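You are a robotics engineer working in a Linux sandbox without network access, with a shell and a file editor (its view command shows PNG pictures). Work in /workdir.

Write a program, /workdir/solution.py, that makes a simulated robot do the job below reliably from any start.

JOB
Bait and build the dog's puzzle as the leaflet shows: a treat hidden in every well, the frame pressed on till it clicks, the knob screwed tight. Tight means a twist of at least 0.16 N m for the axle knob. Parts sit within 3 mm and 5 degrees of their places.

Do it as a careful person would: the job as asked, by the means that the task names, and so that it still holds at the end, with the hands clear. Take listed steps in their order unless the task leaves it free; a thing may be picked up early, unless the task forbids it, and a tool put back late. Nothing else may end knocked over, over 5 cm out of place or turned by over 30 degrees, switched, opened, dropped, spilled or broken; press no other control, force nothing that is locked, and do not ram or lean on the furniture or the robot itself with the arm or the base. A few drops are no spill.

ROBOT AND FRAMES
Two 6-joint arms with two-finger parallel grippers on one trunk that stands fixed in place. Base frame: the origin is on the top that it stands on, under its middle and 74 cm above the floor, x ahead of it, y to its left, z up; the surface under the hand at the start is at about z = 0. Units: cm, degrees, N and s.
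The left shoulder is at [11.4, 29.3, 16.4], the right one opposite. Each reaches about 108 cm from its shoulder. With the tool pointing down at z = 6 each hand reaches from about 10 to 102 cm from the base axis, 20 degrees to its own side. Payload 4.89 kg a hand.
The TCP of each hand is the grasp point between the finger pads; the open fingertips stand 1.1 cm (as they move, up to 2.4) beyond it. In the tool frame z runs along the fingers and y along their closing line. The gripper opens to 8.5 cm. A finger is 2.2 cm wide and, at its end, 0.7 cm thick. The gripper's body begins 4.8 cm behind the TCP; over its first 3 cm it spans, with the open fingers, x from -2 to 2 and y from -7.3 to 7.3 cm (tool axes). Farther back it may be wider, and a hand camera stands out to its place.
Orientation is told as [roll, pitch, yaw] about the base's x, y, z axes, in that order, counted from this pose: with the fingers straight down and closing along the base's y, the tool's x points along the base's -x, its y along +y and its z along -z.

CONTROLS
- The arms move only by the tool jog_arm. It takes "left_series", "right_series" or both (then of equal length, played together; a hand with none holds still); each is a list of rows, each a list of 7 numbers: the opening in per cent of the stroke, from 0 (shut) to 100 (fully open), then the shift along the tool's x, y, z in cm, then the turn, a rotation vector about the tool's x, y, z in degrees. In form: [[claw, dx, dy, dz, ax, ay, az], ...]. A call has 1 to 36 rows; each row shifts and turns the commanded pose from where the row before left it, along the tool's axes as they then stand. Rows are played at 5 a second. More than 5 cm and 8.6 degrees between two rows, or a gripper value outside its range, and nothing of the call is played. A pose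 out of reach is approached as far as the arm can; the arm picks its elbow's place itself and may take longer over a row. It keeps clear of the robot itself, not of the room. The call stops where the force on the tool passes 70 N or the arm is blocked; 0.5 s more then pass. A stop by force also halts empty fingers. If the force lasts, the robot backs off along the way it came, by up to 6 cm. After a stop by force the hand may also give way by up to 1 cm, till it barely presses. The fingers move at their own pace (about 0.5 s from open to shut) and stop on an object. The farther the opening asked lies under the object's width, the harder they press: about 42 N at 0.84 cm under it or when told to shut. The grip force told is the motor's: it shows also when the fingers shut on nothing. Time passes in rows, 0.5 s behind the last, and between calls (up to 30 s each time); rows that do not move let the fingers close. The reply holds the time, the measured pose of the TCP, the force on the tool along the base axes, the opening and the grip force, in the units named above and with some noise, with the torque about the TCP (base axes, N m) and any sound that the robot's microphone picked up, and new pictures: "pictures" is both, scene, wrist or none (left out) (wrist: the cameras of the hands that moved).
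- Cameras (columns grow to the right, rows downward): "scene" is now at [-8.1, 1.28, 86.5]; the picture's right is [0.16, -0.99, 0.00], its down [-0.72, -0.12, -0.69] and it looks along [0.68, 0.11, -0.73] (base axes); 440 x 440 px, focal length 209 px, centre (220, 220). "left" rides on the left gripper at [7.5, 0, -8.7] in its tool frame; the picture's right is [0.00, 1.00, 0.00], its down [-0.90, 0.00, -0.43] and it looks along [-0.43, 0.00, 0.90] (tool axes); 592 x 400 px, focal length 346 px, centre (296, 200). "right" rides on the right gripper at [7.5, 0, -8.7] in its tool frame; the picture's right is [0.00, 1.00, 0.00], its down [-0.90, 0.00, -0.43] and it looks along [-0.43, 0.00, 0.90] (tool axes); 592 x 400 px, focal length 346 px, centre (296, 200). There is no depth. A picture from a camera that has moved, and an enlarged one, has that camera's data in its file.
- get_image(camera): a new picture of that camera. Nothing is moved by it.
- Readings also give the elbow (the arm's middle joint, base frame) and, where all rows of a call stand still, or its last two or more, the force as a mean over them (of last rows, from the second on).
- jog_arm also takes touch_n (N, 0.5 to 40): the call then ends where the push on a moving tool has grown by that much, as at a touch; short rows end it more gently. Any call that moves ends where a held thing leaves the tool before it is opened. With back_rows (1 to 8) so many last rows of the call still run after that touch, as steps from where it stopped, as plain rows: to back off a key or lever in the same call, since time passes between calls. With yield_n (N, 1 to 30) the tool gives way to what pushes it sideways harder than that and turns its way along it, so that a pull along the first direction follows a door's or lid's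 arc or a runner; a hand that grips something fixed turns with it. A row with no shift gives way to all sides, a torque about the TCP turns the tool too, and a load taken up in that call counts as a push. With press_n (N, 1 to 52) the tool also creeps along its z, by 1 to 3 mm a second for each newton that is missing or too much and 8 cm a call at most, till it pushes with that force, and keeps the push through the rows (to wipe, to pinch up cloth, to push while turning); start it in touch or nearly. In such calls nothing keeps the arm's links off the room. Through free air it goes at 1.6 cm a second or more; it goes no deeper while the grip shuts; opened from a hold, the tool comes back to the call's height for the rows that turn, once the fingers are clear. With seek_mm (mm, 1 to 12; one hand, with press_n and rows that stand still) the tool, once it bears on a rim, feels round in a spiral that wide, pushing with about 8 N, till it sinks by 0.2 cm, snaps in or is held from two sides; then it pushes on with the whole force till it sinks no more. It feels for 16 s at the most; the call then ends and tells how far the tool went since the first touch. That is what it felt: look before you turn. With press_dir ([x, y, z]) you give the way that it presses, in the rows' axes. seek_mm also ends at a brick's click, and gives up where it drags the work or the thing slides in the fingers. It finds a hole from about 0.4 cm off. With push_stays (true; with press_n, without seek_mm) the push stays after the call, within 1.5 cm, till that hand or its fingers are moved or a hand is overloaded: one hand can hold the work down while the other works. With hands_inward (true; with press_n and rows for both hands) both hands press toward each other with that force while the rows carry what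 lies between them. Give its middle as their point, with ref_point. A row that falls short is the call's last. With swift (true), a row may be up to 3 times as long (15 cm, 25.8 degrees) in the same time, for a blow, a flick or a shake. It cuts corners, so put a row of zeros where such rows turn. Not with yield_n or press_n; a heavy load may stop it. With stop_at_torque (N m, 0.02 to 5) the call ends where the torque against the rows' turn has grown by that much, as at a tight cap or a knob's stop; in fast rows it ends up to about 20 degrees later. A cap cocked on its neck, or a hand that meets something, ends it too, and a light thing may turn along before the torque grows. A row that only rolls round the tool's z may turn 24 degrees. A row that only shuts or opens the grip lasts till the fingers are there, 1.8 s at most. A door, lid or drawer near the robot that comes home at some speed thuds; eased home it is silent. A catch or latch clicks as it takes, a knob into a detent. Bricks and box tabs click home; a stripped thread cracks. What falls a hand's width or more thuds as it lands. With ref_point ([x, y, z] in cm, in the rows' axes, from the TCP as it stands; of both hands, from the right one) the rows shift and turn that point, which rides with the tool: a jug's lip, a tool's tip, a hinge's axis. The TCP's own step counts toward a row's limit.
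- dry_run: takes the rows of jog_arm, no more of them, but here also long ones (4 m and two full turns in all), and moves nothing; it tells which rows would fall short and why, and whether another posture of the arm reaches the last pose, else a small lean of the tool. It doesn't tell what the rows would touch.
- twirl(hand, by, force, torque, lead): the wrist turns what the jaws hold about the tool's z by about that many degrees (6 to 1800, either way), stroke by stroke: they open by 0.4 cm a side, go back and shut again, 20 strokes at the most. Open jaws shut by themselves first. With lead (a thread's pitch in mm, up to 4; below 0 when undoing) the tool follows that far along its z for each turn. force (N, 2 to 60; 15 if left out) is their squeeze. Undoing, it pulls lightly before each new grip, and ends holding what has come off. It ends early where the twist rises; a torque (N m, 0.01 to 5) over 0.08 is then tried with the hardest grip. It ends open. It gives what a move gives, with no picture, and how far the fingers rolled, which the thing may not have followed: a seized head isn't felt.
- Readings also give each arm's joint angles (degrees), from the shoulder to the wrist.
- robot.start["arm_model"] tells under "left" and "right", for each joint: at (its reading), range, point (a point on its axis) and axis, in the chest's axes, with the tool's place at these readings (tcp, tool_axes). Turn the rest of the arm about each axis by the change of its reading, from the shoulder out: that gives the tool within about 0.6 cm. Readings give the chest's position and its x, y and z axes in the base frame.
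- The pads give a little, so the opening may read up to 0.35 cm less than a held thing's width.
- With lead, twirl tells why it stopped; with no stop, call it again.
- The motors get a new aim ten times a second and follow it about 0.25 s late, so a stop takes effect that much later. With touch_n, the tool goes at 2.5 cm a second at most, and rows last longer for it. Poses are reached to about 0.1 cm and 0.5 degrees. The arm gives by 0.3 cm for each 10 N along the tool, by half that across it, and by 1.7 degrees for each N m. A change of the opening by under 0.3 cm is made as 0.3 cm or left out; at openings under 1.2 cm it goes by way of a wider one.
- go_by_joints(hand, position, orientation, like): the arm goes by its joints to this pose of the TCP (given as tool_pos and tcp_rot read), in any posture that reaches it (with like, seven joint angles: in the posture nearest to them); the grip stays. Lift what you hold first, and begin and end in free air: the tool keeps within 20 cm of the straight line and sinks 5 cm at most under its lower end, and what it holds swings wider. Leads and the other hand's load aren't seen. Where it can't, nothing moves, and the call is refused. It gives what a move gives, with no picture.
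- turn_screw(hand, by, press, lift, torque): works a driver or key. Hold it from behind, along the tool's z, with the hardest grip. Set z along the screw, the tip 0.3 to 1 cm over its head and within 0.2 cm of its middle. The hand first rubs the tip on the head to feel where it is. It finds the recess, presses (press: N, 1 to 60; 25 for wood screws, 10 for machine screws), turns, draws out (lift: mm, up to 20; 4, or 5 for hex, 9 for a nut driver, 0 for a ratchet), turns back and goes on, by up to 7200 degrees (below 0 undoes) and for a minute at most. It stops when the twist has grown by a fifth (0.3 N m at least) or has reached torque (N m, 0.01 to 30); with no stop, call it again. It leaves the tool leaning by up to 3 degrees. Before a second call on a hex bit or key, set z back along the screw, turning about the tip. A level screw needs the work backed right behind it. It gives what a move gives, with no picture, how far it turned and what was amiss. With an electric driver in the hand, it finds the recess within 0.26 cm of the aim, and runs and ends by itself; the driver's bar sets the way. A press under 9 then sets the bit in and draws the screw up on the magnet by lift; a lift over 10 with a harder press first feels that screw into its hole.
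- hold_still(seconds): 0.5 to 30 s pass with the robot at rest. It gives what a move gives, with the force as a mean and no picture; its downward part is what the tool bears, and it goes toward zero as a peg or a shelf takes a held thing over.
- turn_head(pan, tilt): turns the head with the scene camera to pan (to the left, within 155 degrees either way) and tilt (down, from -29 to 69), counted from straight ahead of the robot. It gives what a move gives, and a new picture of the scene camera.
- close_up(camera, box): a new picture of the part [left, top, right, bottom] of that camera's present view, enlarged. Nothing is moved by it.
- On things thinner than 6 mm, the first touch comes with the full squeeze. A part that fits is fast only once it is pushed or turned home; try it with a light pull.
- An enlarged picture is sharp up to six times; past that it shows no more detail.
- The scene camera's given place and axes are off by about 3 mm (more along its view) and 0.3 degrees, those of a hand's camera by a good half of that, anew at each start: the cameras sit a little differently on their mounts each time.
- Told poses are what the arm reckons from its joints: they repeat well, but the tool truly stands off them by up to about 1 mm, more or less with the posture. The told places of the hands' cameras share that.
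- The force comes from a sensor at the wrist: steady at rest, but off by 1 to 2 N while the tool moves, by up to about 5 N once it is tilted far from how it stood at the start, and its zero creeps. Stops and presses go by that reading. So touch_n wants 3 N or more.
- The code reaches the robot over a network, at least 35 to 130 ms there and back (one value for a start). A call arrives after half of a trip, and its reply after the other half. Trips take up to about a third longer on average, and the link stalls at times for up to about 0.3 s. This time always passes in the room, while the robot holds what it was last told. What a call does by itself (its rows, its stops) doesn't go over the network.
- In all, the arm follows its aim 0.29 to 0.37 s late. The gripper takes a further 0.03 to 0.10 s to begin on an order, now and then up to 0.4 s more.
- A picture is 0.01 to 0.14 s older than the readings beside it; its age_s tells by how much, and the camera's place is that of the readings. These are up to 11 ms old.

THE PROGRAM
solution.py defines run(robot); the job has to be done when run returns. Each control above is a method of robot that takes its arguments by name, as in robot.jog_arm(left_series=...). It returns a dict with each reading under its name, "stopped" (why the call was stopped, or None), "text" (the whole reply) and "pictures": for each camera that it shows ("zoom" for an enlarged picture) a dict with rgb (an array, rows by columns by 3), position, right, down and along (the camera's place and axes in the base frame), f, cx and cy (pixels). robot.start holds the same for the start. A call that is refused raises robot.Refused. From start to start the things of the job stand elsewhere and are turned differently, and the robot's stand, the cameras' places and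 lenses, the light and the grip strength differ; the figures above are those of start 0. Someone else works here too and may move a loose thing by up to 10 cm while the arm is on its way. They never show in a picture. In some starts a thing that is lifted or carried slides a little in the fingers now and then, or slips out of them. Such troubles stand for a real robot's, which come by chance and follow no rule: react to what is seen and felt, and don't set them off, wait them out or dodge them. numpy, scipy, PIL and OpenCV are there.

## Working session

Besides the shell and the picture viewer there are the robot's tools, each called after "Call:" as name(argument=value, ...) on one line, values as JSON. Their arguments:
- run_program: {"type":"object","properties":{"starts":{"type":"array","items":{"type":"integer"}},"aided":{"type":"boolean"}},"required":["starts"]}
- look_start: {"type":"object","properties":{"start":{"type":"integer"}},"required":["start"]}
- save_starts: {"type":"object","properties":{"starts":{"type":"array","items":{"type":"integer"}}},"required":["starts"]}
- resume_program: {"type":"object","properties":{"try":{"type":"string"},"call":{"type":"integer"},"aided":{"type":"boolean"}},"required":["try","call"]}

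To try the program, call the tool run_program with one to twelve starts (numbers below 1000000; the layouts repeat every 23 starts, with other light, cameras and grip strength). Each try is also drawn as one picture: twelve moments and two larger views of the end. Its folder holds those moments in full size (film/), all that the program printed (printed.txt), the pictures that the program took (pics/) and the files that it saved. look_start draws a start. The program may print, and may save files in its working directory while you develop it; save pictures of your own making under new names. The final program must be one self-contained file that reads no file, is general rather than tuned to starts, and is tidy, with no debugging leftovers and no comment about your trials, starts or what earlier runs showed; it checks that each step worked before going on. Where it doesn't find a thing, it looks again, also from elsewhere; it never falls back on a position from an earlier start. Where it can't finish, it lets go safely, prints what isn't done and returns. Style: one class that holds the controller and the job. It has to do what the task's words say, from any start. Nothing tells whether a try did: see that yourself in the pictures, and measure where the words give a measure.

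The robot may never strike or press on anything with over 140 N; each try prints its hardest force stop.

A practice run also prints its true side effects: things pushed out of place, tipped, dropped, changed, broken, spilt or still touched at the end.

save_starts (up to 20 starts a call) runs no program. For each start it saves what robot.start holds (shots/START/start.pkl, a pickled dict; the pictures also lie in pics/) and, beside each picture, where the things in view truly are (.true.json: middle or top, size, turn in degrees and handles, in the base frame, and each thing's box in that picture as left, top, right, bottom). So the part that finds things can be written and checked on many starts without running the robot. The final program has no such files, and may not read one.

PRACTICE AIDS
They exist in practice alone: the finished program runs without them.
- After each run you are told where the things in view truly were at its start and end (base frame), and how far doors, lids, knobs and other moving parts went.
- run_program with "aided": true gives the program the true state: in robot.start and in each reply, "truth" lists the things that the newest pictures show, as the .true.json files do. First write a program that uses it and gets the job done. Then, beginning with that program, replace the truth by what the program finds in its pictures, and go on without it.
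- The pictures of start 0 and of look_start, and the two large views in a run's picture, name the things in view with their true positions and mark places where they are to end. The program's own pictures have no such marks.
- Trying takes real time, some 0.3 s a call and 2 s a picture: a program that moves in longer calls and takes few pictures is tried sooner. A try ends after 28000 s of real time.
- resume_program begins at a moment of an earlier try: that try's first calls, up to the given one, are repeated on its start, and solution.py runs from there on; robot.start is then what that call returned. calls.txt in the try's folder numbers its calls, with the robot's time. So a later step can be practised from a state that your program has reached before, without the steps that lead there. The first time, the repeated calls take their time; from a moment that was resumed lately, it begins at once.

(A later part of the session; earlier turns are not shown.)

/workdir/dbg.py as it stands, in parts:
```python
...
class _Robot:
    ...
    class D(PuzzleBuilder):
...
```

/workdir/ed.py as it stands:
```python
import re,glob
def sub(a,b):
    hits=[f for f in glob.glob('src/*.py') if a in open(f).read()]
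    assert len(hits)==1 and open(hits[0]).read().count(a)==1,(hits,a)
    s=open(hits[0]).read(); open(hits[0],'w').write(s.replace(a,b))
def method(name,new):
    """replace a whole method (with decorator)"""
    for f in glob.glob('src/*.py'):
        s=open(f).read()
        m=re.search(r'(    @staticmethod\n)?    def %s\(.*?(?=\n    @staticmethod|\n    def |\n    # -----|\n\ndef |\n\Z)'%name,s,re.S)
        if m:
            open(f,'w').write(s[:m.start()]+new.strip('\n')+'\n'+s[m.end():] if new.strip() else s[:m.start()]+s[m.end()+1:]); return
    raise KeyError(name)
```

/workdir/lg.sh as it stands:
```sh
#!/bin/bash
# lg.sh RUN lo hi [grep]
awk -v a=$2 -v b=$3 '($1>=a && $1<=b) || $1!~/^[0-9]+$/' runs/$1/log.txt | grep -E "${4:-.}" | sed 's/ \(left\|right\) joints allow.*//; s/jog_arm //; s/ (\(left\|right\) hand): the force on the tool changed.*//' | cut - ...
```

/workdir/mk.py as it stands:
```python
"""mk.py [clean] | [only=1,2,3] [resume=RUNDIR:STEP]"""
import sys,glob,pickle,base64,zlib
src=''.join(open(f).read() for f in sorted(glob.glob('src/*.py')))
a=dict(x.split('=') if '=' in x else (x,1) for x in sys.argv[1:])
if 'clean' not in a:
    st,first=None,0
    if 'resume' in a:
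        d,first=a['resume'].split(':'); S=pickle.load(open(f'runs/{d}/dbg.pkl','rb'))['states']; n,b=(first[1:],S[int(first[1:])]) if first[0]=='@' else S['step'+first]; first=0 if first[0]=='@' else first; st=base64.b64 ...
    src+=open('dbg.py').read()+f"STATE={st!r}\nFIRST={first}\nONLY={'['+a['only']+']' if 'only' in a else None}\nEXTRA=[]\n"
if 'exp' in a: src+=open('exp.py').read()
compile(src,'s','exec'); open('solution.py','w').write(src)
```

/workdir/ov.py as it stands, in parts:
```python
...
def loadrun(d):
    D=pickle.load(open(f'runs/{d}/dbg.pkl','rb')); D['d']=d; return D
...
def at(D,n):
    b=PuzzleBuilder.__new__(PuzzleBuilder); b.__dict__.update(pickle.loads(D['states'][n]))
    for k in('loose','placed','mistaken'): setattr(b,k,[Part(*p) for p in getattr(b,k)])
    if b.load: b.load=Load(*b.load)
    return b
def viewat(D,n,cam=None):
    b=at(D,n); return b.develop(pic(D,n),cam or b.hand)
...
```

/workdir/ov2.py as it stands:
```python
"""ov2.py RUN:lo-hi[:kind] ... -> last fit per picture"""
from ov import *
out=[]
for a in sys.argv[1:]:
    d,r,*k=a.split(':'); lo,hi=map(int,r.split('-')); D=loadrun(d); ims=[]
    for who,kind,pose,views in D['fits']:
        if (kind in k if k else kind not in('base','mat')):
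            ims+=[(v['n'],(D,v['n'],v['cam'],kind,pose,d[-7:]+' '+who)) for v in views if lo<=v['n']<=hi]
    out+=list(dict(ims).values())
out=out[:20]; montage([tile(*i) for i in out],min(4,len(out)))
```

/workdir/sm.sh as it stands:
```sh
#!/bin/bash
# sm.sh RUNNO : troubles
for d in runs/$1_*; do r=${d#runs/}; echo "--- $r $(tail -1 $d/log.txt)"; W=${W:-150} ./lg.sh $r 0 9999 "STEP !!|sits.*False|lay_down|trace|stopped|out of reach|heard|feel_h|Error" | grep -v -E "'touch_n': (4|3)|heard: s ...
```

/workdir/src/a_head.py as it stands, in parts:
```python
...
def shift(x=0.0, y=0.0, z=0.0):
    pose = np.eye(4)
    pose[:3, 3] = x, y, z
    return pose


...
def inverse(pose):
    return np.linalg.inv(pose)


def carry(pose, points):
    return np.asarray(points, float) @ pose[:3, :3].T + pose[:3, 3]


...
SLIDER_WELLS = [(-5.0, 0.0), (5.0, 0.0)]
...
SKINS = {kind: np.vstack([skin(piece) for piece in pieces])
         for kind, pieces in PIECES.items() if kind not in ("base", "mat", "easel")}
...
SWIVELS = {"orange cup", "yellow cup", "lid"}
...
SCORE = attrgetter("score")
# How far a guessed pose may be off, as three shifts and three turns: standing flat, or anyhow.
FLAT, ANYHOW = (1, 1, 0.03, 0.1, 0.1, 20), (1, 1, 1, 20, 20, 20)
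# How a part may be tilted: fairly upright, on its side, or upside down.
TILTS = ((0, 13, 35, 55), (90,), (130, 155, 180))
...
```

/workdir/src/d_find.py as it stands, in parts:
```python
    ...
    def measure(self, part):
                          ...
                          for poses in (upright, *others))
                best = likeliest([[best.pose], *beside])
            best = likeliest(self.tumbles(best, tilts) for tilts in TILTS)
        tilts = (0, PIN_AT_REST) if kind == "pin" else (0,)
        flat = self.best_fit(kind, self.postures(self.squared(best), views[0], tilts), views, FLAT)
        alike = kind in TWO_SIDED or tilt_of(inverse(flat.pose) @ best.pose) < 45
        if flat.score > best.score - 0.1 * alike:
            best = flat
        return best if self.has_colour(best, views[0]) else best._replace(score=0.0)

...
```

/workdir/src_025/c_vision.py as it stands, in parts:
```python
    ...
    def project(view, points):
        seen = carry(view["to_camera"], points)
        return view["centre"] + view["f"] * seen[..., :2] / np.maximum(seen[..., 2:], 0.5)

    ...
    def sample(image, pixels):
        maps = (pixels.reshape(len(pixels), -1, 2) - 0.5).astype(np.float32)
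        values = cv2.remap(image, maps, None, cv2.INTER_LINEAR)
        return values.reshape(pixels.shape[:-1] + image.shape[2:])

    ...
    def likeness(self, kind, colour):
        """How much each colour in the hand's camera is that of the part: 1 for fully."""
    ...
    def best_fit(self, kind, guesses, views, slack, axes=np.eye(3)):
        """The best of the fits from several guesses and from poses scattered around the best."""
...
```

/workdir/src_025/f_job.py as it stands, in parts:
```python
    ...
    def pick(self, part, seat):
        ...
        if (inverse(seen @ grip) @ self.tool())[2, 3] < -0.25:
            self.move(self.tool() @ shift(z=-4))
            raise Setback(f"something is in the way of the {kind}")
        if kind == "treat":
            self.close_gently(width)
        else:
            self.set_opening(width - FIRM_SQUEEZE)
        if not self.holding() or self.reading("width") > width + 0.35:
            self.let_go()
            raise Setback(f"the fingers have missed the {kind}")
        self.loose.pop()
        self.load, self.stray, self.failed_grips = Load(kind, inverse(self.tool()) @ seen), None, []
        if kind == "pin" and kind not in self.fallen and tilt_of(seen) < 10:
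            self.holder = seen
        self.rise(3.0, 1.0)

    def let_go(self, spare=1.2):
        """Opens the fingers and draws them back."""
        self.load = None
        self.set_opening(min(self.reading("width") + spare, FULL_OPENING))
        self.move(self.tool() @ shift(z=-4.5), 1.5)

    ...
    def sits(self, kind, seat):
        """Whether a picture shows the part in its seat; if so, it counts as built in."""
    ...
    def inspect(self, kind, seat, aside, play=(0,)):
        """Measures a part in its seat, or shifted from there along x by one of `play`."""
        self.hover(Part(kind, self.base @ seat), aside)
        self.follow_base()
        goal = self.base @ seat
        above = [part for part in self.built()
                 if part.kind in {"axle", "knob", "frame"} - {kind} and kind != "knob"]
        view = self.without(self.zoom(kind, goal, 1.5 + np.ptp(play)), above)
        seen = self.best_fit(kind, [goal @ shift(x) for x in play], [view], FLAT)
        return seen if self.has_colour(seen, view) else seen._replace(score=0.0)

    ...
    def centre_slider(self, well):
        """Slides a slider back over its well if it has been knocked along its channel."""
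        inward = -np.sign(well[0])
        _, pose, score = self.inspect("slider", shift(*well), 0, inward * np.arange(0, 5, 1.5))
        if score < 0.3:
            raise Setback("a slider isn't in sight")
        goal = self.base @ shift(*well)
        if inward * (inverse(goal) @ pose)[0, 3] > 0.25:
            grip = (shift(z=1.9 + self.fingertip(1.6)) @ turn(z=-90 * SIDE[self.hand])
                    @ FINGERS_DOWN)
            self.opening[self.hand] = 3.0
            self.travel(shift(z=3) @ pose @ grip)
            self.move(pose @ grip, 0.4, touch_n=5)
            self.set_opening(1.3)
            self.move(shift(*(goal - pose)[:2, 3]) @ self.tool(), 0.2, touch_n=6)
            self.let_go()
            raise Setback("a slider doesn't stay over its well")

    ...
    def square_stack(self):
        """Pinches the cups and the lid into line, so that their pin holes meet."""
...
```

```bash
cd /workdir && python3 - <<'E'
from ed import *
sub('''            self.let_go()
            if not self.sits(kind, seat):''','''            self.let_go()
            if kind in SWIVELS:
                self.square_stack()
            if not self.sits(kind, seat):''')
E
W=170 ./sm.sh 025 | grep -v "'touch_n': 6" | grep -v "pin won't\|lay_down\|easel doesn" | head -90; W=200 ./lg.sh 025_start80 890 930 "inspect|STEP|\*"
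```

```text
--- 025_start54 1041 1389.6 END
 408  485.8  * {} pos[50.09, 8.01, 7.12] F[0.1, -0.3, 0.7] w4.0 g0.0 stopped in row 2 (right hand): the held thing left the tool
 499  557.1 STEP !! Setback('the cone is askew in the fingers')
 698  798.0  * {} pos[37.71, -23.13, 14.59] F[1.1, -0.6, -0.7] w3.04 g0.0 heard: thud / stopped in row 1 (right hand): the held t
 699  799.5 STEP !! Setback('the yellow cup has slipped from the fingers')
 713  810.2 sits(yellow cup <-1.70 -8.96 2.00 y0.0 t0.0>) -> False 
 733  828.1  trace((yellow cup <38.64 -22.83 11.94 y16.0 t0.0> 1.00)) -> (yellow cup <38.23 -23.00 1.01 y15.9 t0.1> 0.83)  cpu18.3
 777  895.1  * {'touch_n': 5} pos[34.3, 49.11, 3.24] F[-0.3, 0.3, 2.1] w4.12 g0.1 stopped in row 8
 778  898.3 STEP !! Setback('something is in the way of the treat')
 791  907.1  * {'touch_n': 5} pos[34.34, 49.06, 3.23] F[-1.2, 0.1, 2.4] w4.12 g0.1 stopped in row 8
 792  910.5 STEP !! Setback('something is in the way of the treat')
 805  921.1  * {'touch_n': 5} pos[34.38, 49.13, 3.27] F[0.6, 0.1, 1.5] w4.12 g0.4 stopped in row 8
 806  924.5 STEP !! Setback('something is in the way of the treat')
 957 1264.0  * twirl pos[44.8, -1.05, 12.0] F[1.4, -0.5, 0.3] T[0.07, 0.18, 
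 962 1287.6  feel_height(<44.90 -1.00 11.23 y0.3 t0.1>) -> 0.17 
--- 025_start62 1067 1575.5 END
 420  546.4  * {} pos[50.08, 13.05, 7.42] F[0.1, -0.1, -0.1] w3.92 g0.0 stopped in row 4 (right hand): the held thing left the t
 515  655.4  * {} pos[42.19, 40.67, 10.04] F[1.8, 1.0, 0.4] w1.15 g0.0 stopped in row 3 (left hand): the held thing left the to
 516  657.9 STEP !! Setback('the cone has slipped from the fingers')
 530  670.0 sits(cone <-5.80 8.20 -0.70 y0.0 t0.0>) -> False 
 540  678.9  trace((cone <42.21 40.69 4.77 y-14.8 t0.3> 1.00)) -> None  cpu1.8
 632  808.0 sits(orange cup <-1.70 -8.96 0.00 y0.0 t0.0>) -> False 
 632  808.0 STEP !! Setback("the orange cup doesn't sit in its place")
 644  816.7 sits(orange cup <-1.70 -8.96 0.00 y0.0 t0.0>) -> False 
 664  834.8  trace((orange cup <48.37 4.08 3.18 y0.1 t0.1> 1.00)) -> (orange cup <48.37 4.41 3.15 y5.4 t0.0> 0.79)  cpu17.4
 674  861.9 STEP !! Setback('the orange cup is askew in the fingers')
 693  887.7 sits(orange cup <-1.70 -8.96 0.00 y0.0 t0.0>) -> False 
 825 1079.3 STEP !! Setback("the treat isn't where it was")
 983 1417.0  * twirl pos[44.8, 3.99, 11.91] F[0.0, -0.1, 0.4] T[0.02, 0.01, -0
 988 1466.5  feel_height(<44.86 4.03 11.20 y0.0 t0.1>) -> 0.19 
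--- 025_start64  952 1311.4 END
 269  314.0 STEP !! Setback('the treat is askew in the fingers')
 460  534.6  * {} pos[50.02, -2.05, 7.12] F[-1.2, -0.1, 0.9] w3.47 g0.1 stopped in row 3 (right hand): the held thing left the too
 868 1188.6  * twirl pos[44.7, -11.15, 11.74] F[-0.6, -0.2, -0.7] T[0.05, -0
 873 1211.9  feel_height(<44.79 -11.03 11.23 y0.3 t0.1>) -> 0.08 
--- 025_start65 1061 1488.6 END
 127  161.4 STEP !! Setback('the treat is askew in the fingers')
 445  528.2  * {} pos[50.09, -2.01, 7.53] F[-0.9, 0.7, -0.9] w3.96 g0.0 stopped in row 4 (right hand): the held thing left the tool
 582  681.4 STEP !! Setback('the orange cup is askew in the fingers')
 814  968.0 STEP !! Setback('the ring is askew in the fingers')
 898 1243.1  * twirl pos[44.81, -10.99, 12.22] F[-0.4, 0.0, -0.3] T[0.0, -0.06
 903 1274.9  feel_height(<44.87 -10.98 11.22 y0.1 t0.1>) -> 0.20 
--- 025_start66 1018 1443.2 END
 123  167.9 STEP !! Setback("the treat isn't where it was")
 434  534.4  * {} pos[50.08, 12.95, 7.44] F[-0.4, -0.7, 0.5] w3.88 g0.1 stopped in row 5 (right hand): the held thing left the 
 819 1132.6  * twirl pos[44.72, 4.0, 11.98] F[0.4, 0.6, 0.2] T[-0.05, 0.07, 0.
 824 1178.1  feel_height(<44.81 4.01 11.18 y0.0 t0.1>) -> 0.21 
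--- 025_start68  993 1417.2 END
 124  172.1 STEP !! Setback("the treat isn't where it was")
 441  557.5  * {} pos[50.13, 8.03, 7.16] F[-0.2, 0.4, 1.5] w3.56 g0.0 stopped in row 3 (right hand): the held thing left the too
 541  674.0 STEP !! Setback('the cone is askew in the fingers')
 793  984.2  * {} pos[46.62, -6.43, 14.36] F[-0.3, 0.2, -0.1] w1.83 g0.0 heard: thud / stopped in row 13 (right hand): the held
 794  988.4 STEP !! Setback('the ring has slipped from the fingers')
 808  999.3 sits(ring <-5.18 -8.96 5.00 y0.0 t0.0>) -> False 
 818 1006.9  trace((ring <46.58 -6.33 11.88 y90.0 t0.3> 1.00)) -> None  cpu2.0
 909 1263.3  * twirl pos[44.73, -1.03, 12.01] F[-0.1, 0.5, -0.1] T[-0.09, -0
 914 1311.8  feel_height(<44.88 -0.96 11.22 y0.1 t0.0>) -> 0.14 
--- 025_start71 1075 1504.7 END
 412  505.9  * {} pos[50.15, -2.09, 7.12] F[-0.6, 0.8, 3.4] w3.73 g0.1 stopped in row 3 (right hand): the held thing left the t
 525  614.2 STEP !! Setback('the cone is askew in the fingers')
 686  809.3 sits(yellow cup <-1.70 -8.96 2.00 y0.0 t0.0>) -> False 
 686  809.3 STEP !! Setback("the yellow cup doesn't sit in its place")
 698  817.2 sits(yellow cup <-1.70 -8.96 2.00 y0.0 t0.0>) -> False 
 718  834.3  trace((yellow cup <48.38 -11.00 5.16 y-0.0 t0.3> 1.00)) -> (yellow cup <48.44 -11.33 5.05 y-5.2 t0.2> 0.75)  cpu18.1
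 914 1241.8  * twirl pos[44.72, -10.92, 11.57] F[0.2, 0.2, 0.2] T[-0.03, 0.03,
 919 1292.1  feel_height(<44.87 -11.02 11.23 y0.2 t0.1>) -> 0.16 
--- 025_start76 1131 1660.3 END
 414  523.2  * {} pos[49.92, 7.92, 7.45] F[0.4, 0.3, 0.2] w3.93 g0.1 stopped in row 4 (right hand): the held thing left the tool
 514  646.8 STEP !! Setback('the cone is askew in the fingers')
 599  751.6 sits(orange cup <-1.70 -8.96 0.00 y0.0 t0.0>) -> False 
 599  751.6 STEP !! Setback("the orange cup doesn't sit in its place")
 611  759.7 sits(orange cup <-1.70 -8.96 0.00 y0.0 t0.0>) -> False 
 631  777.4  trace((orange cup <48.29 -1.03 3.13 y0.1 t0.3> 1.00)) -> (orange cup <48.41 -1.46 3.10 y-6.5 t0.1> 0.66)  cpu18.3
 641  804.9 STEP !! Setback('the orange cup is askew in the fingers')
 660  830.1 sits(orange cup <-1.70 -8.96 0.00 y0.0 t0.0>) -> False 
 954 1393.4  * twirl pos[44.78, -1.16, 12.48] F[-0.2, 0.1, 0.4] T[-0.01, 0.0
 959 1414.7  feel_height(<44.82 -1.12 11.21 y0.2 t0.0>) -> 0.18 
--- 025_start77  961 1311.5 END
 128  171.9 STEP !! Setback("the treat isn't where it was")
 436  530.3  * {} pos[50.04, 8.11, 7.17] F[-1.4, -0.4, 1.7] w3.6 g0.0 stopped in row 2 (right hand): the held thing left the tool; 
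 527  604.2 STEP !! Setback('the cone is askew in the fingers')
 881 1168.1  * twirl pos[44.74, -0.96, 11.89] F[-0.7, -0.2, 0.7] T[0.03, -0.11
 886 1217.4  feel_height(<44.83 -0.98 11.23 y0.2 t0.0>) -> 0.15 
--- 025_start80  927 1361.2 END
 417  527.7  * {} pos[50.08, 13.05, 7.14] F[0.1, -0.4, 0.0] w3.88 g0.4 stopped in row 3 (right hand): the held thing left the tool;
 479  599.4 STEP !! Setback('the cone is askew in the fingers')
 843 1203.7  * twirl pos[44.63, 3.88, 11.88] F[1.0, -0.1, 0.9] T[0.03, 0.13,
 848 1252.4  feel_height(<44.83 3.97 11.21 y0.2 t0.1>) -> 0.19 
--- 025_start81 1270 1730.9 END
 107  156.7 STEP !! Setback("the treat isn't where it was")
 894 1308.1  * {'touch_n': 6, 'yield_n': 2} pos[48.13, 3.79, 10.83] rot[-0.3, -0.7, -0.2] F[0.8, 1.1, 2.7] T[0.04, 0.22, 0.0] w1.76 g30.0 
 902 1322.7  inspect(pin <-1.70 -8.96 -1.00 y0.0 t0.0> 0) -> (pin <48.12 3.75 2.22 y-5.2 t0.1> 0.68) 
 902 1322.7 === STEP 20 a last check of a slider
 908 1327.0 inspect(slider <-5.00 0.00 0.00 y0.0 t0.0> 0 (0.00 1.50 3.00 4.50)) -> (slider <44.89 13.65 3.21 y-0.1 t0.0> 0.80) 
 908 1327.0 === STEP 21 a last check of a slider
 914 1331.1 inspect(slider <5.00 0.00 0.00 y0.0 t0.0> 0 (-0.00 -1.50 -3.00 -4.50)) -> (slider <54.94 12.92 3.23 y-1.3 t0.1> 0.43) 
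 919 1341.6  * {'touch_n': 5} pos[19.21, -9.65, 25.91] rot[-29.8, 0.1, 91.0] F[0.7, -0.4, 1.3] T[0.05, 0.15, 0.03] w6.04 g0.0 
```

```bash
cd /workdir && python3 ov2.py 025_start80:903-915 025_start62:1040-1060:slider 025_start71:1060-1075:slider 025_start62:485-505:cone; for d in runs/022_* runs/025_*; do echo -n "${d#runs/}: "; grep -E "inspect\((slider)" $d/log.txt | sed -E 's/.*> ([0-9.]+)\) *.*$/\1/' | tr '\n' ' '; echo; done
```

```text
022_start27: 0.73 0.70 0.91 0.44 
022_start44: 0.67 0.72 0.75 0.44 
022_start49: 0.76 0.71 0.72 0.41 
022_start51: 0.77 0.73 0.78 0.45 
022_start52: 0.79 0.73 0.74 0.40 
022_start55: 0.79 0.76 0.71 0.44 
025_start54: 0.84 0.75 0.73 0.43 
025_start62: 0.78 0.64 0.81 0.44 
025_start64: 0.81 0.73 0.75 0.45 
025_start65: 0.66 0.76 0.72 0.44 
025_start66: 0.78 0.72 0.76 0.44 
025_start68: 0.68 0.74 0.75 0.43 
025_start71: 0.72 0.74 0.74 0.43 
025_start76: 0.73 0.73 0.72 0.42 
025_start77: 0.74 0.77 0.80 0.47 
025_start80: 0.76 0.76 0.80 0.43 
025_start81: 0.71 0.74 0.78 0.45 
025_start84: 0.77 0.00 0.00 0.74 0.74 0.42 
```

View /workdir/pics/z1.png

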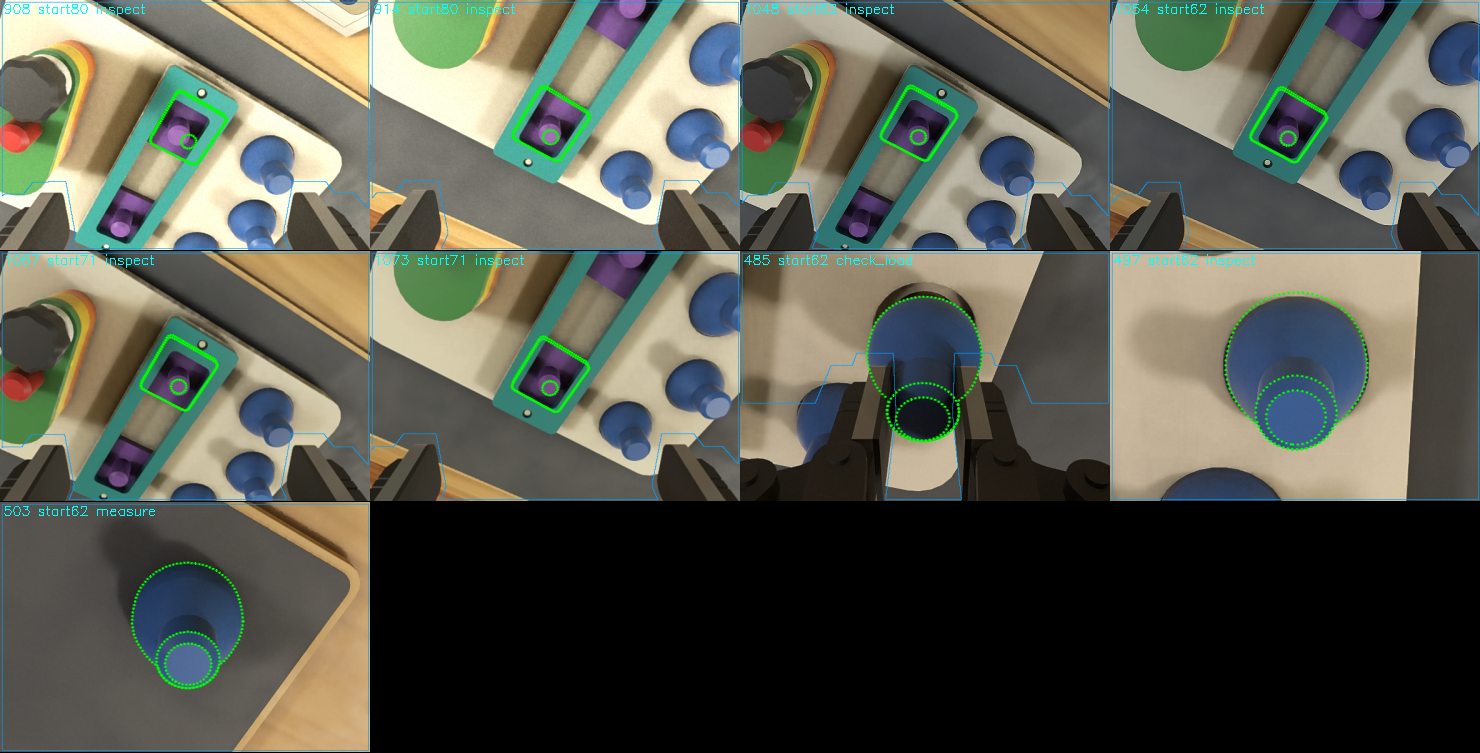

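```bash
cd /workdir && python3 - <<'E'
from ed import *
sub('''        seen = self.best_fit(kind, [goal @ shift(x) for x in play], [view], FLAT)
''','''        slack = SLIDING if np.ptp(play) else FLAT
        seen = self.best_fit(kind, [goal @ shift(x) for x in play], [view], slack, goal[:3, :3])
''')
sub('''# How far a guessed pose may be off, as three shifts and three turns: standing flat, or anyhow.
FLAT, ANYHOW = (1, 1, 0.03, 0.1, 0.1, 20), (1, 1, 1, 20, 20, 20)
''','''# How far a guessed pose may be off, as three shifts and three turns.
SLIDING, FLAT, ANYHOW = (1, 0.05, 0, 0, 0, 0), (1, 1, 0.03, 0.1, 0.1, 20), (1, 1, 1, 20, 20, 20)
''')
E
python3 mk.py; python3 - <<'E'
from ov import *
for d in sorted(glob.glob('runs/025_*')):
    d=d[5:]; D=loadrun(d); n0=D['states']['step20'][0]; out=[]
    ns=[v[0]['n'] for who,kind,pose,v in D['fits'] if who=='inspect' and v[0]['n']>n0]
    for n,well in zip(ns,SLIDER_WELLS):
        b=at(D,n); v=viewat(D,n); b.hover=lambda *a:0; b.follow_base=lambda:0; b.zoom=lambda *a:v
        r=b.inspect('slider',shift(*well),0,-np.sign(well[0])*np.arange(0,5,1.5)); m=inverse(b.base@shift(*well))@r.pose
        out.append('%.2f %.2f s%.2f'%(*m[:2,3],r.score))
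    print(d[-2:],' | '.join(out))
E
time python3 t30.py '023*' | tail -60
```

```text
54 0.03 -0.00 s0.74 | -0.06 0.01 s0.46
62 0.04 0.02 s0.80 | 0.18 0.03 s0.46
64 0.02 0.01 s0.73 | -0.03 -0.00 s0.43
65 -0.05 0.00 s0.72 | 0.02 0.02 s0.43
66 0.06 -0.00 s0.75 | 0.19 -0.01 s0.44
68 -0.09 0.03 s0.74 | 0.06 0.00 s0.44
71 -0.03 -0.01 s0.74 | 0.05 0.05 s0.42
76 -0.04 -0.01 s0.71 | 0.05 -0.01 s0.44
77 -0.03 -0.02 s0.81 | -0.07 -0.00 s0.51
80 0.04 0.02 s0.70 | 0.07 0.03 s0.42
81 -0.05 -0.02 s0.78 | -0.13 -0.01 s0.48
84 0.05 0.00 s0.75 | -5.05 -0.00 s0.00
48 treat (103,) [57.8, 18.0, 1.6] 0 0.2s tool <57.8 18.0 3.7 y-15 t0> rel 0 w 2.6 4.1 roll 0 crowd 0
48 slider (333,) [49.5, 22.0, 2.4] 0 0.2s tool <49.5 22.0 4.5 y0 t0> rel 0 w 1.6 3.1 roll -0 crowd 0
48 slider (365, 370) [45.7, 2.5, 5.0] 13 0.2s tool <45.8 3.0 7.0 y-90 t13> rel 0 w 1.6 3.1 roll -0 crowd 0
48 cone (494,) [36.1, 11.5, 3.3] 0 0.1s tool <36.1 11.5 6.3 y-30 t0> rel 0 w 2.2 3.7 roll 0 crowd 0
48 cone (620, 625) [34.6, 37.4, 2.9] 22 0.1s tool <33.5 37.5 5.5 y-0 t22> rel 0 w 2.2 3.7 roll 0 crowd 0
48 cone (721, 726) [46.5, 16.6, 2.7] 108 0.1s tool <46.5 18.6 3.9 y-90 t18> rel 90 w 2.2 3.7 roll 0 crowd 0 -> <46.6 17.4 6.4 y60 t55> part tilt 35 low 1.0 0.1s
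48 orange cup (797,) [40.3, -42.1, 2.0] 0 0.1s tool <39.0 -41.9 3.6 y-9 t0> rel 0 w 4.0 5.5 roll 0 crowd 0
48 yellow cup (912,) [43.8, -32.5, 2.0] 0 0.1s tool <42.5 -32.5 3.6 y-0 t0> rel 0 w 4.0 5.5 roll 0 crowd 0
48 yellow cup (963, 968) [47.1, -19.8, 3.0] 95 0.2s tool <47.6 -19.8 5.0 y2 t9> rel 90 w 2.0 3.5 roll 5 crowd 0 -> <48.0 -33.2 4.6 y75 t55> part tilt 35 low 1.1 1.3s
48 treat (1032, 1037) [70.3, 41.9, 1.1] 31 0.2s tool <70.6 43.0 2.9 y75 t31> rel 0 w 2.6 4.1 roll -0 crowd 0
48 lid (1157,) [43.8, -24.5, 1.5] 0 0.1s tool <42.5 -24.5 3.4 y-0 t0> rel 0 w 4.0 5.5 roll -0 crowd 0
48 ring (1269, 1274) [55.7, -44.9, 1.4] 1 0.1s tool <55.7 -44.9 3.5 y-15 t1> rel 0 w 2.8 4.3 roll -0 crowd 0
48 knob (1484, 1490) [65.4, -44.9, 2.1] 0 0.1s tool <65.4 -44.9 3.6 y-14 t0> rel 0 w 3.2 4.8 roll 0 crowd 0
48 knob (1562, 1567) [48.7, -7.2, 4.6] 28 1.2s tool <49.3 -6.9 6.3 y86 t19> rel 20 w 3.2 4.0 roll 19 crowd 5 -> <64.9 -8.3 3.9 y75 t20> part tilt 0 low 1.0 1.5s
48 pin (1713,) [55.5, -25.5, 5.1] 0 0.3s tool <55.5 -25.5 9.6 y15 t0> rel 0 w 1.8 3.3 roll -0 crowd 0
48 pin (1775, 1780) [64.5, -20.5, 1.7] 86 0.4s tool <68.3 -18.7 3.7 y26 t36> rel 50 w 1.8 3.3 roll -0 crowd 0
53 frame (385,) [64.5, -22.0, 1.5] 0 0.2s tool <64.5 -22.0 3.1 y90 t0> rel 0 w 5.8 7.3 roll -0 crowd 0
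53 cone (595, 600) [33.6, 44.6, 2.8] 15 0.2s tool <33.0 44.6 5.8 y0 t5> rel 10 w 2.2 3.7 roll -0 crowd 0 -> <43.1 44.0 6.4 y-0 t10> part tilt 0 low 1.0 0.0s
53 treat (706, 711) [50.2, 52.2, 1.1] 27 0.2s tool <50.2 53.2 2.9 y90 t27> rel 0 w 2.6 4.1 roll -0 crowd 0
53 treat (744, 749) [50.7, 8.5, 4.5] 48 0.6s tool <50.2 7.8 6.6 y-98 t11> rel 50 w 2.6 3.3 roll 11 crowd 0 -> <65.1 10.5 3.9 y-105 t40> part tilt 10 low 1.0 1.0s
53 treat (788,) [62.0, 11.6, 1.6] 0 0.2s tool <61.9 11.6 3.7 y-0 t0> rel 0 w 2.6 4.1 roll -0 crowd 0
53 yellow cup (860, 865) [46.8, -8.6, 3.0] 34 1.0s tool <45.6 -10.1 4.9 y5 t34> rel 10 w 4.0 4.8 roll 34 crowd 22 -> <44.0 -24.0 4.5 y-0 t10> part tilt 0 low 1.0 1.3s
53 lid (1017,) [45.2, -15.5, 1.5] 0 0.2s tool <43.9 -15.2 3.4 y-13 t0> rel 0 w 4.0 4.8 roll 0 crowd 16
53 ring (1111, 1116) [48.4, -7.4, 2.3] 90 12.7s tool <48.4 -8.1 4.1 y93 t0> rel 90 w 2.8 4.3 roll -0 crowd 64 -> <45.0 -18.8 3.7 y-90 t55> part tilt 35 low 1.0 1.3s
53 knob (1337, 1342) [42.4, -13.8, 2.1] 179 0.7s tool <42.0 -14.0 3.6 y22 t16> rel 165 w 3.4 4.9 roll 0 crowd 0 -> <43.2 -18.2 3.9 y-60 t55> part tilt 110 low 1.0 0.2s
53 knob (1404, 1409) [47.4, 3.8, 4.8] 91 3.0s tool <47.5 4.0 6.6 y-91 t16> rel 75 w 3.4 4.9 roll -2 crowd 7 -> <65.7 9.3 3.2 y60 t55> part tilt 20 low 1.0 0.9s
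53 knob (1431, 1436) [64.9, 6.0, 2.1] 179 0.4s tool <65.4 6.8 3.5 y-119 t45> rel 135 w 3.4 4.9 roll 1 crowd 0 -> <65.2 8.6 3.4 y60 t55> part tilt 80 low 1.0 0.1s
53 pin (1688, 1693) [53.3, -4.3, 3.9] 83 0.9s tool <56.9 -4.6 6.0 y175 t13> rel 70 w 1.8 3.3 roll -0 crowd 0 -> <45.0 -21.7 3.8 y90 t15> part tilt 85 low 1.0 0.4s
61 treat (116, 121) [70.9, 28.4, 1.1] 34 0.1s tool <72.1 28.3 2.8 y-0 t34> rel 0 w 2.6 4.1 roll -0 crowd 2
61 treat (194, 199) [34.9, 37.4, 1.1] 149 0.2s tool <34.1 37.4 3.1 y-4 t11> rel 20 w 2.6 4.1 roll 0 crowd 0 -> <43.4 28.9 3.9 y-0 t20> part tilt 0 low 1.0 0.3s
61 slider (367, 372) [45.8, 12.4, 5.0] 13 0.2s tool <45.8 12.8 7.0 y-90 t13> rel 0 w 1.6 3.1 roll -1 crowd 0
61 cone (676, 681) [32.2, 15.0, 2.3] 140 0.3s tool <31.9 14.9 4.6 y-179 t35> rel 105 w 4.4 5.9 roll 0 crowd 0 -> <43.6 28.2 3.7 y30 t55> part tilt 50 low 1.0 0.6s
61 treat (887, 892) [63.5, 51.7, 1.2] 137 0.2s tool <63.5 53.0 2.7 y90 t43> rel 0 w 2.6 4.1 roll 0 crowd 0
61 treat (931, 936) [56.6, 19.2, 4.3] 30 0.3s tool <57.0 19.3 6.4 y59 t13> rel 40 w 2.6 4.1 roll 8 crowd 0 -> <56.4 26.4 3.8 y-45 t40> part tilt 0 low 1.0 0.3s
61 ring (1417, 1422) [49.6, -9.6, 1.4] 0 0.2s tool <49.6 -9.7 3.5 y60 t0> rel 0 w 2.8 4.3 roll -0 crowd 0
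61 ring (1457,) [49.0, -10.1, 1.4] 0 10.2s tool <48.9 -10.1 3.5 y-0 t0> rel 0 w 2.8 3.5 roll 0 crowd 18
61 knob (1568, 1573) [48.3, -4.8, 4.8] 89 4.4s tool <48.9 -6.2 6.0 y-67 t34> rel 90 w 2.2 2.9 roll 1 crowd 16 -> <47.7 -12.9 4.6 y15 t55> part tilt 35 low 2.0 0.3s
61 pin (1714, 1719) [31.8, 6.7, 0.7] 85 5.3s  PUSH <31.1 1.6 2.5 y-60 t0> <31.1 5.1 2.5 y-60 t0> crowd 4 0.6s
real	2m39.026s
user	2m28.364s
sys	0m0.269s
```

```bash
cd /workdir && python3 - <<'E'
from ed import *
method('has_colour','''
    def colour_share(self, kind, pose, view):
        """How much of the part's place has its colour in the view."""
        pixels = self.project(view, carry(pose, SKINS[kind]))
        seen = self.sample(view["free"], pixels)
        like = self.likeness(kind, self.sample(view["colour"], pixels))
        return (like * seen).sum() / max(seen.sum(), 1)

    def has_colour(self, part, view):
        """Whether the view shows the part's colour in its place; the black knob may gleam."""
        return self.colour_share(*part[:2], view) > (0.05 if part.kind == "knob" else 0.2)
''')
sub('''        slack = SLIDING if np.ptp(play) else FLAT
        seen = self.best_fit(kind, [goal @ shift(x) for x in play], [view], slack, goal[:3, :3])
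''','''        guess = max((goal @ shift(x) for x in play),
                    key=lambda pose: self.colour_share(kind, pose, view))
        seen = self.best_fit(kind, [guess], [view], SLIDING if np.ptp(play) else FLAT, goal[:3, :3])
''')
sub("inward * np.arange(0, 5, 1.5))","inward * np.arange(0, 5, 0.5))")
E
python3 mk.py; python3 - <<'E'
from ov import *
for d in sorted(glob.glob('runs/025_*')):
    d=d[5:]; D=loadrun(d); n0=D['states']['step20'][0]; out=[]
    ns=[v[0]['n'] for who,kind,pose,v in D['fits'] if who=='inspect' and v[0]['n']>n0]
    for n,well in zip(ns,SLIDER_WELLS):
        b=at(D,n); v=viewat(D,n); b.hover=lambda *a:0; b.follow_base=lambda:0; b.zoom=lambda *a:v
        r=b.inspect('slider',shift(*well),0,-np.sign(well[0])*np.arange(0,5,.5)); m=inverse(b.base@shift(*well))@r.pose
        out.append('%.2f %.2f s%.2f'%(*m[:2,3],r.score))
    print(d[-2:],' | '.join(out))
E
cat exp.py
```

```text
54 0.03 -0.00 s0.74 | -0.06 0.01 s0.46
62 0.04 0.02 s0.80 | 0.18 0.03 s0.46
64 0.02 0.01 s0.73 | -0.03 -0.00 s0.43
65 -0.05 0.00 s0.72 | 0.02 0.02 s0.43
66 0.06 -0.00 s0.75 | 0.19 -0.01 s0.44
68 -0.09 0.03 s0.74 | 0.06 0.00 s0.44
71 -0.03 -0.01 s0.74 | 0.05 0.05 s0.42
76 -0.04 -0.01 s0.71 | 0.05 -0.01 s0.44
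77 -0.03 -0.02 s0.81 | -0.07 -0.00 s0.51
80 0.04 0.02 s0.70 | 0.07 0.03 s0.42
81 -0.05 -0.02 s0.78 | -0.13 -0.01 s0.48
84 0.05 0.00 s0.75 | 0.03 0.03 s0.45

_insert = PuzzleBuilder.insert; _persist = PuzzleBuilder.persist; _plan = PuzzleBuilder.plan_grip
DROPS = {'treat': 1, 'slider': 1, 'cone': 1, 'frame': 0, 'orange cup': 0, 'yellow cup': 1, 'lid': 0, 'ring': 1, 'knob': 1, 'pin': 1}
_S = {}
def _ins(self, seat, entry, stop):
    kind = self.load.kind
    rng = _S.setdefault('rng', np.random.default_rng(int(abs(self.base[0, 3]) * 1e4)))
    if DROPS[kind] and tilt_of(FINGERS_DOWN @ self.load.in_hand) < 7:
        DROPS[kind] -= 1
        here = self.tool() @ self.load.in_hand
        goal = self.base @ shift(z=entry + 1.5 - seat[2, 3]) @ seat
        way = (goal - here)[:3, 3]
        f = next((f for f in np.arange(0, 1, .01) if self.ground(here[:3, 3] + way * f) == BASE_TOP), 1) + rng.uniform(-.8, .4) / np.linalg.norm(way[:2])
        self.travel(shift(*way[:2] * f, max(way[2], 0) + (5 if kind in ('cone', 'slider', 'treat') else 0)) @ self.tool())
        self.log('STEP !! TEST DROP %s f=%.2f %s' % (kind, f, _fmt(self.tool() @ self.load.in_hand)))
        _S['drag'] = kind in ('treat', 'pin') or rng.uniform() < .4
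        self.set_opening(KINDS[kind].width + .8)
    return _insert(self, seat, entry, stop)
def _pl(self, part, seat):
    if _S.pop('drag', 0): return None
    return _plan(self, part, seat)
def _per(self, m, a):
    try: return _persist(self, m, a)
    except Unfinished as e:
        self.log('STEP !! GAVE UP %r' % e); print('gave up', e); self.stray = None
PuzzleBuilder.insert = _ins; PuzzleBuilder.persist = _per; PuzzleBuilder.plan_grip = _pl
```

```bash
cd /workdir && python3 mk.py && rm -rf src_026 && cp -r src src_026; rm -rf runs/02[234]_*/pics; df -h . | tail -1
```

```text
/dev/vda        252G  3.1G   79G   4% /
```

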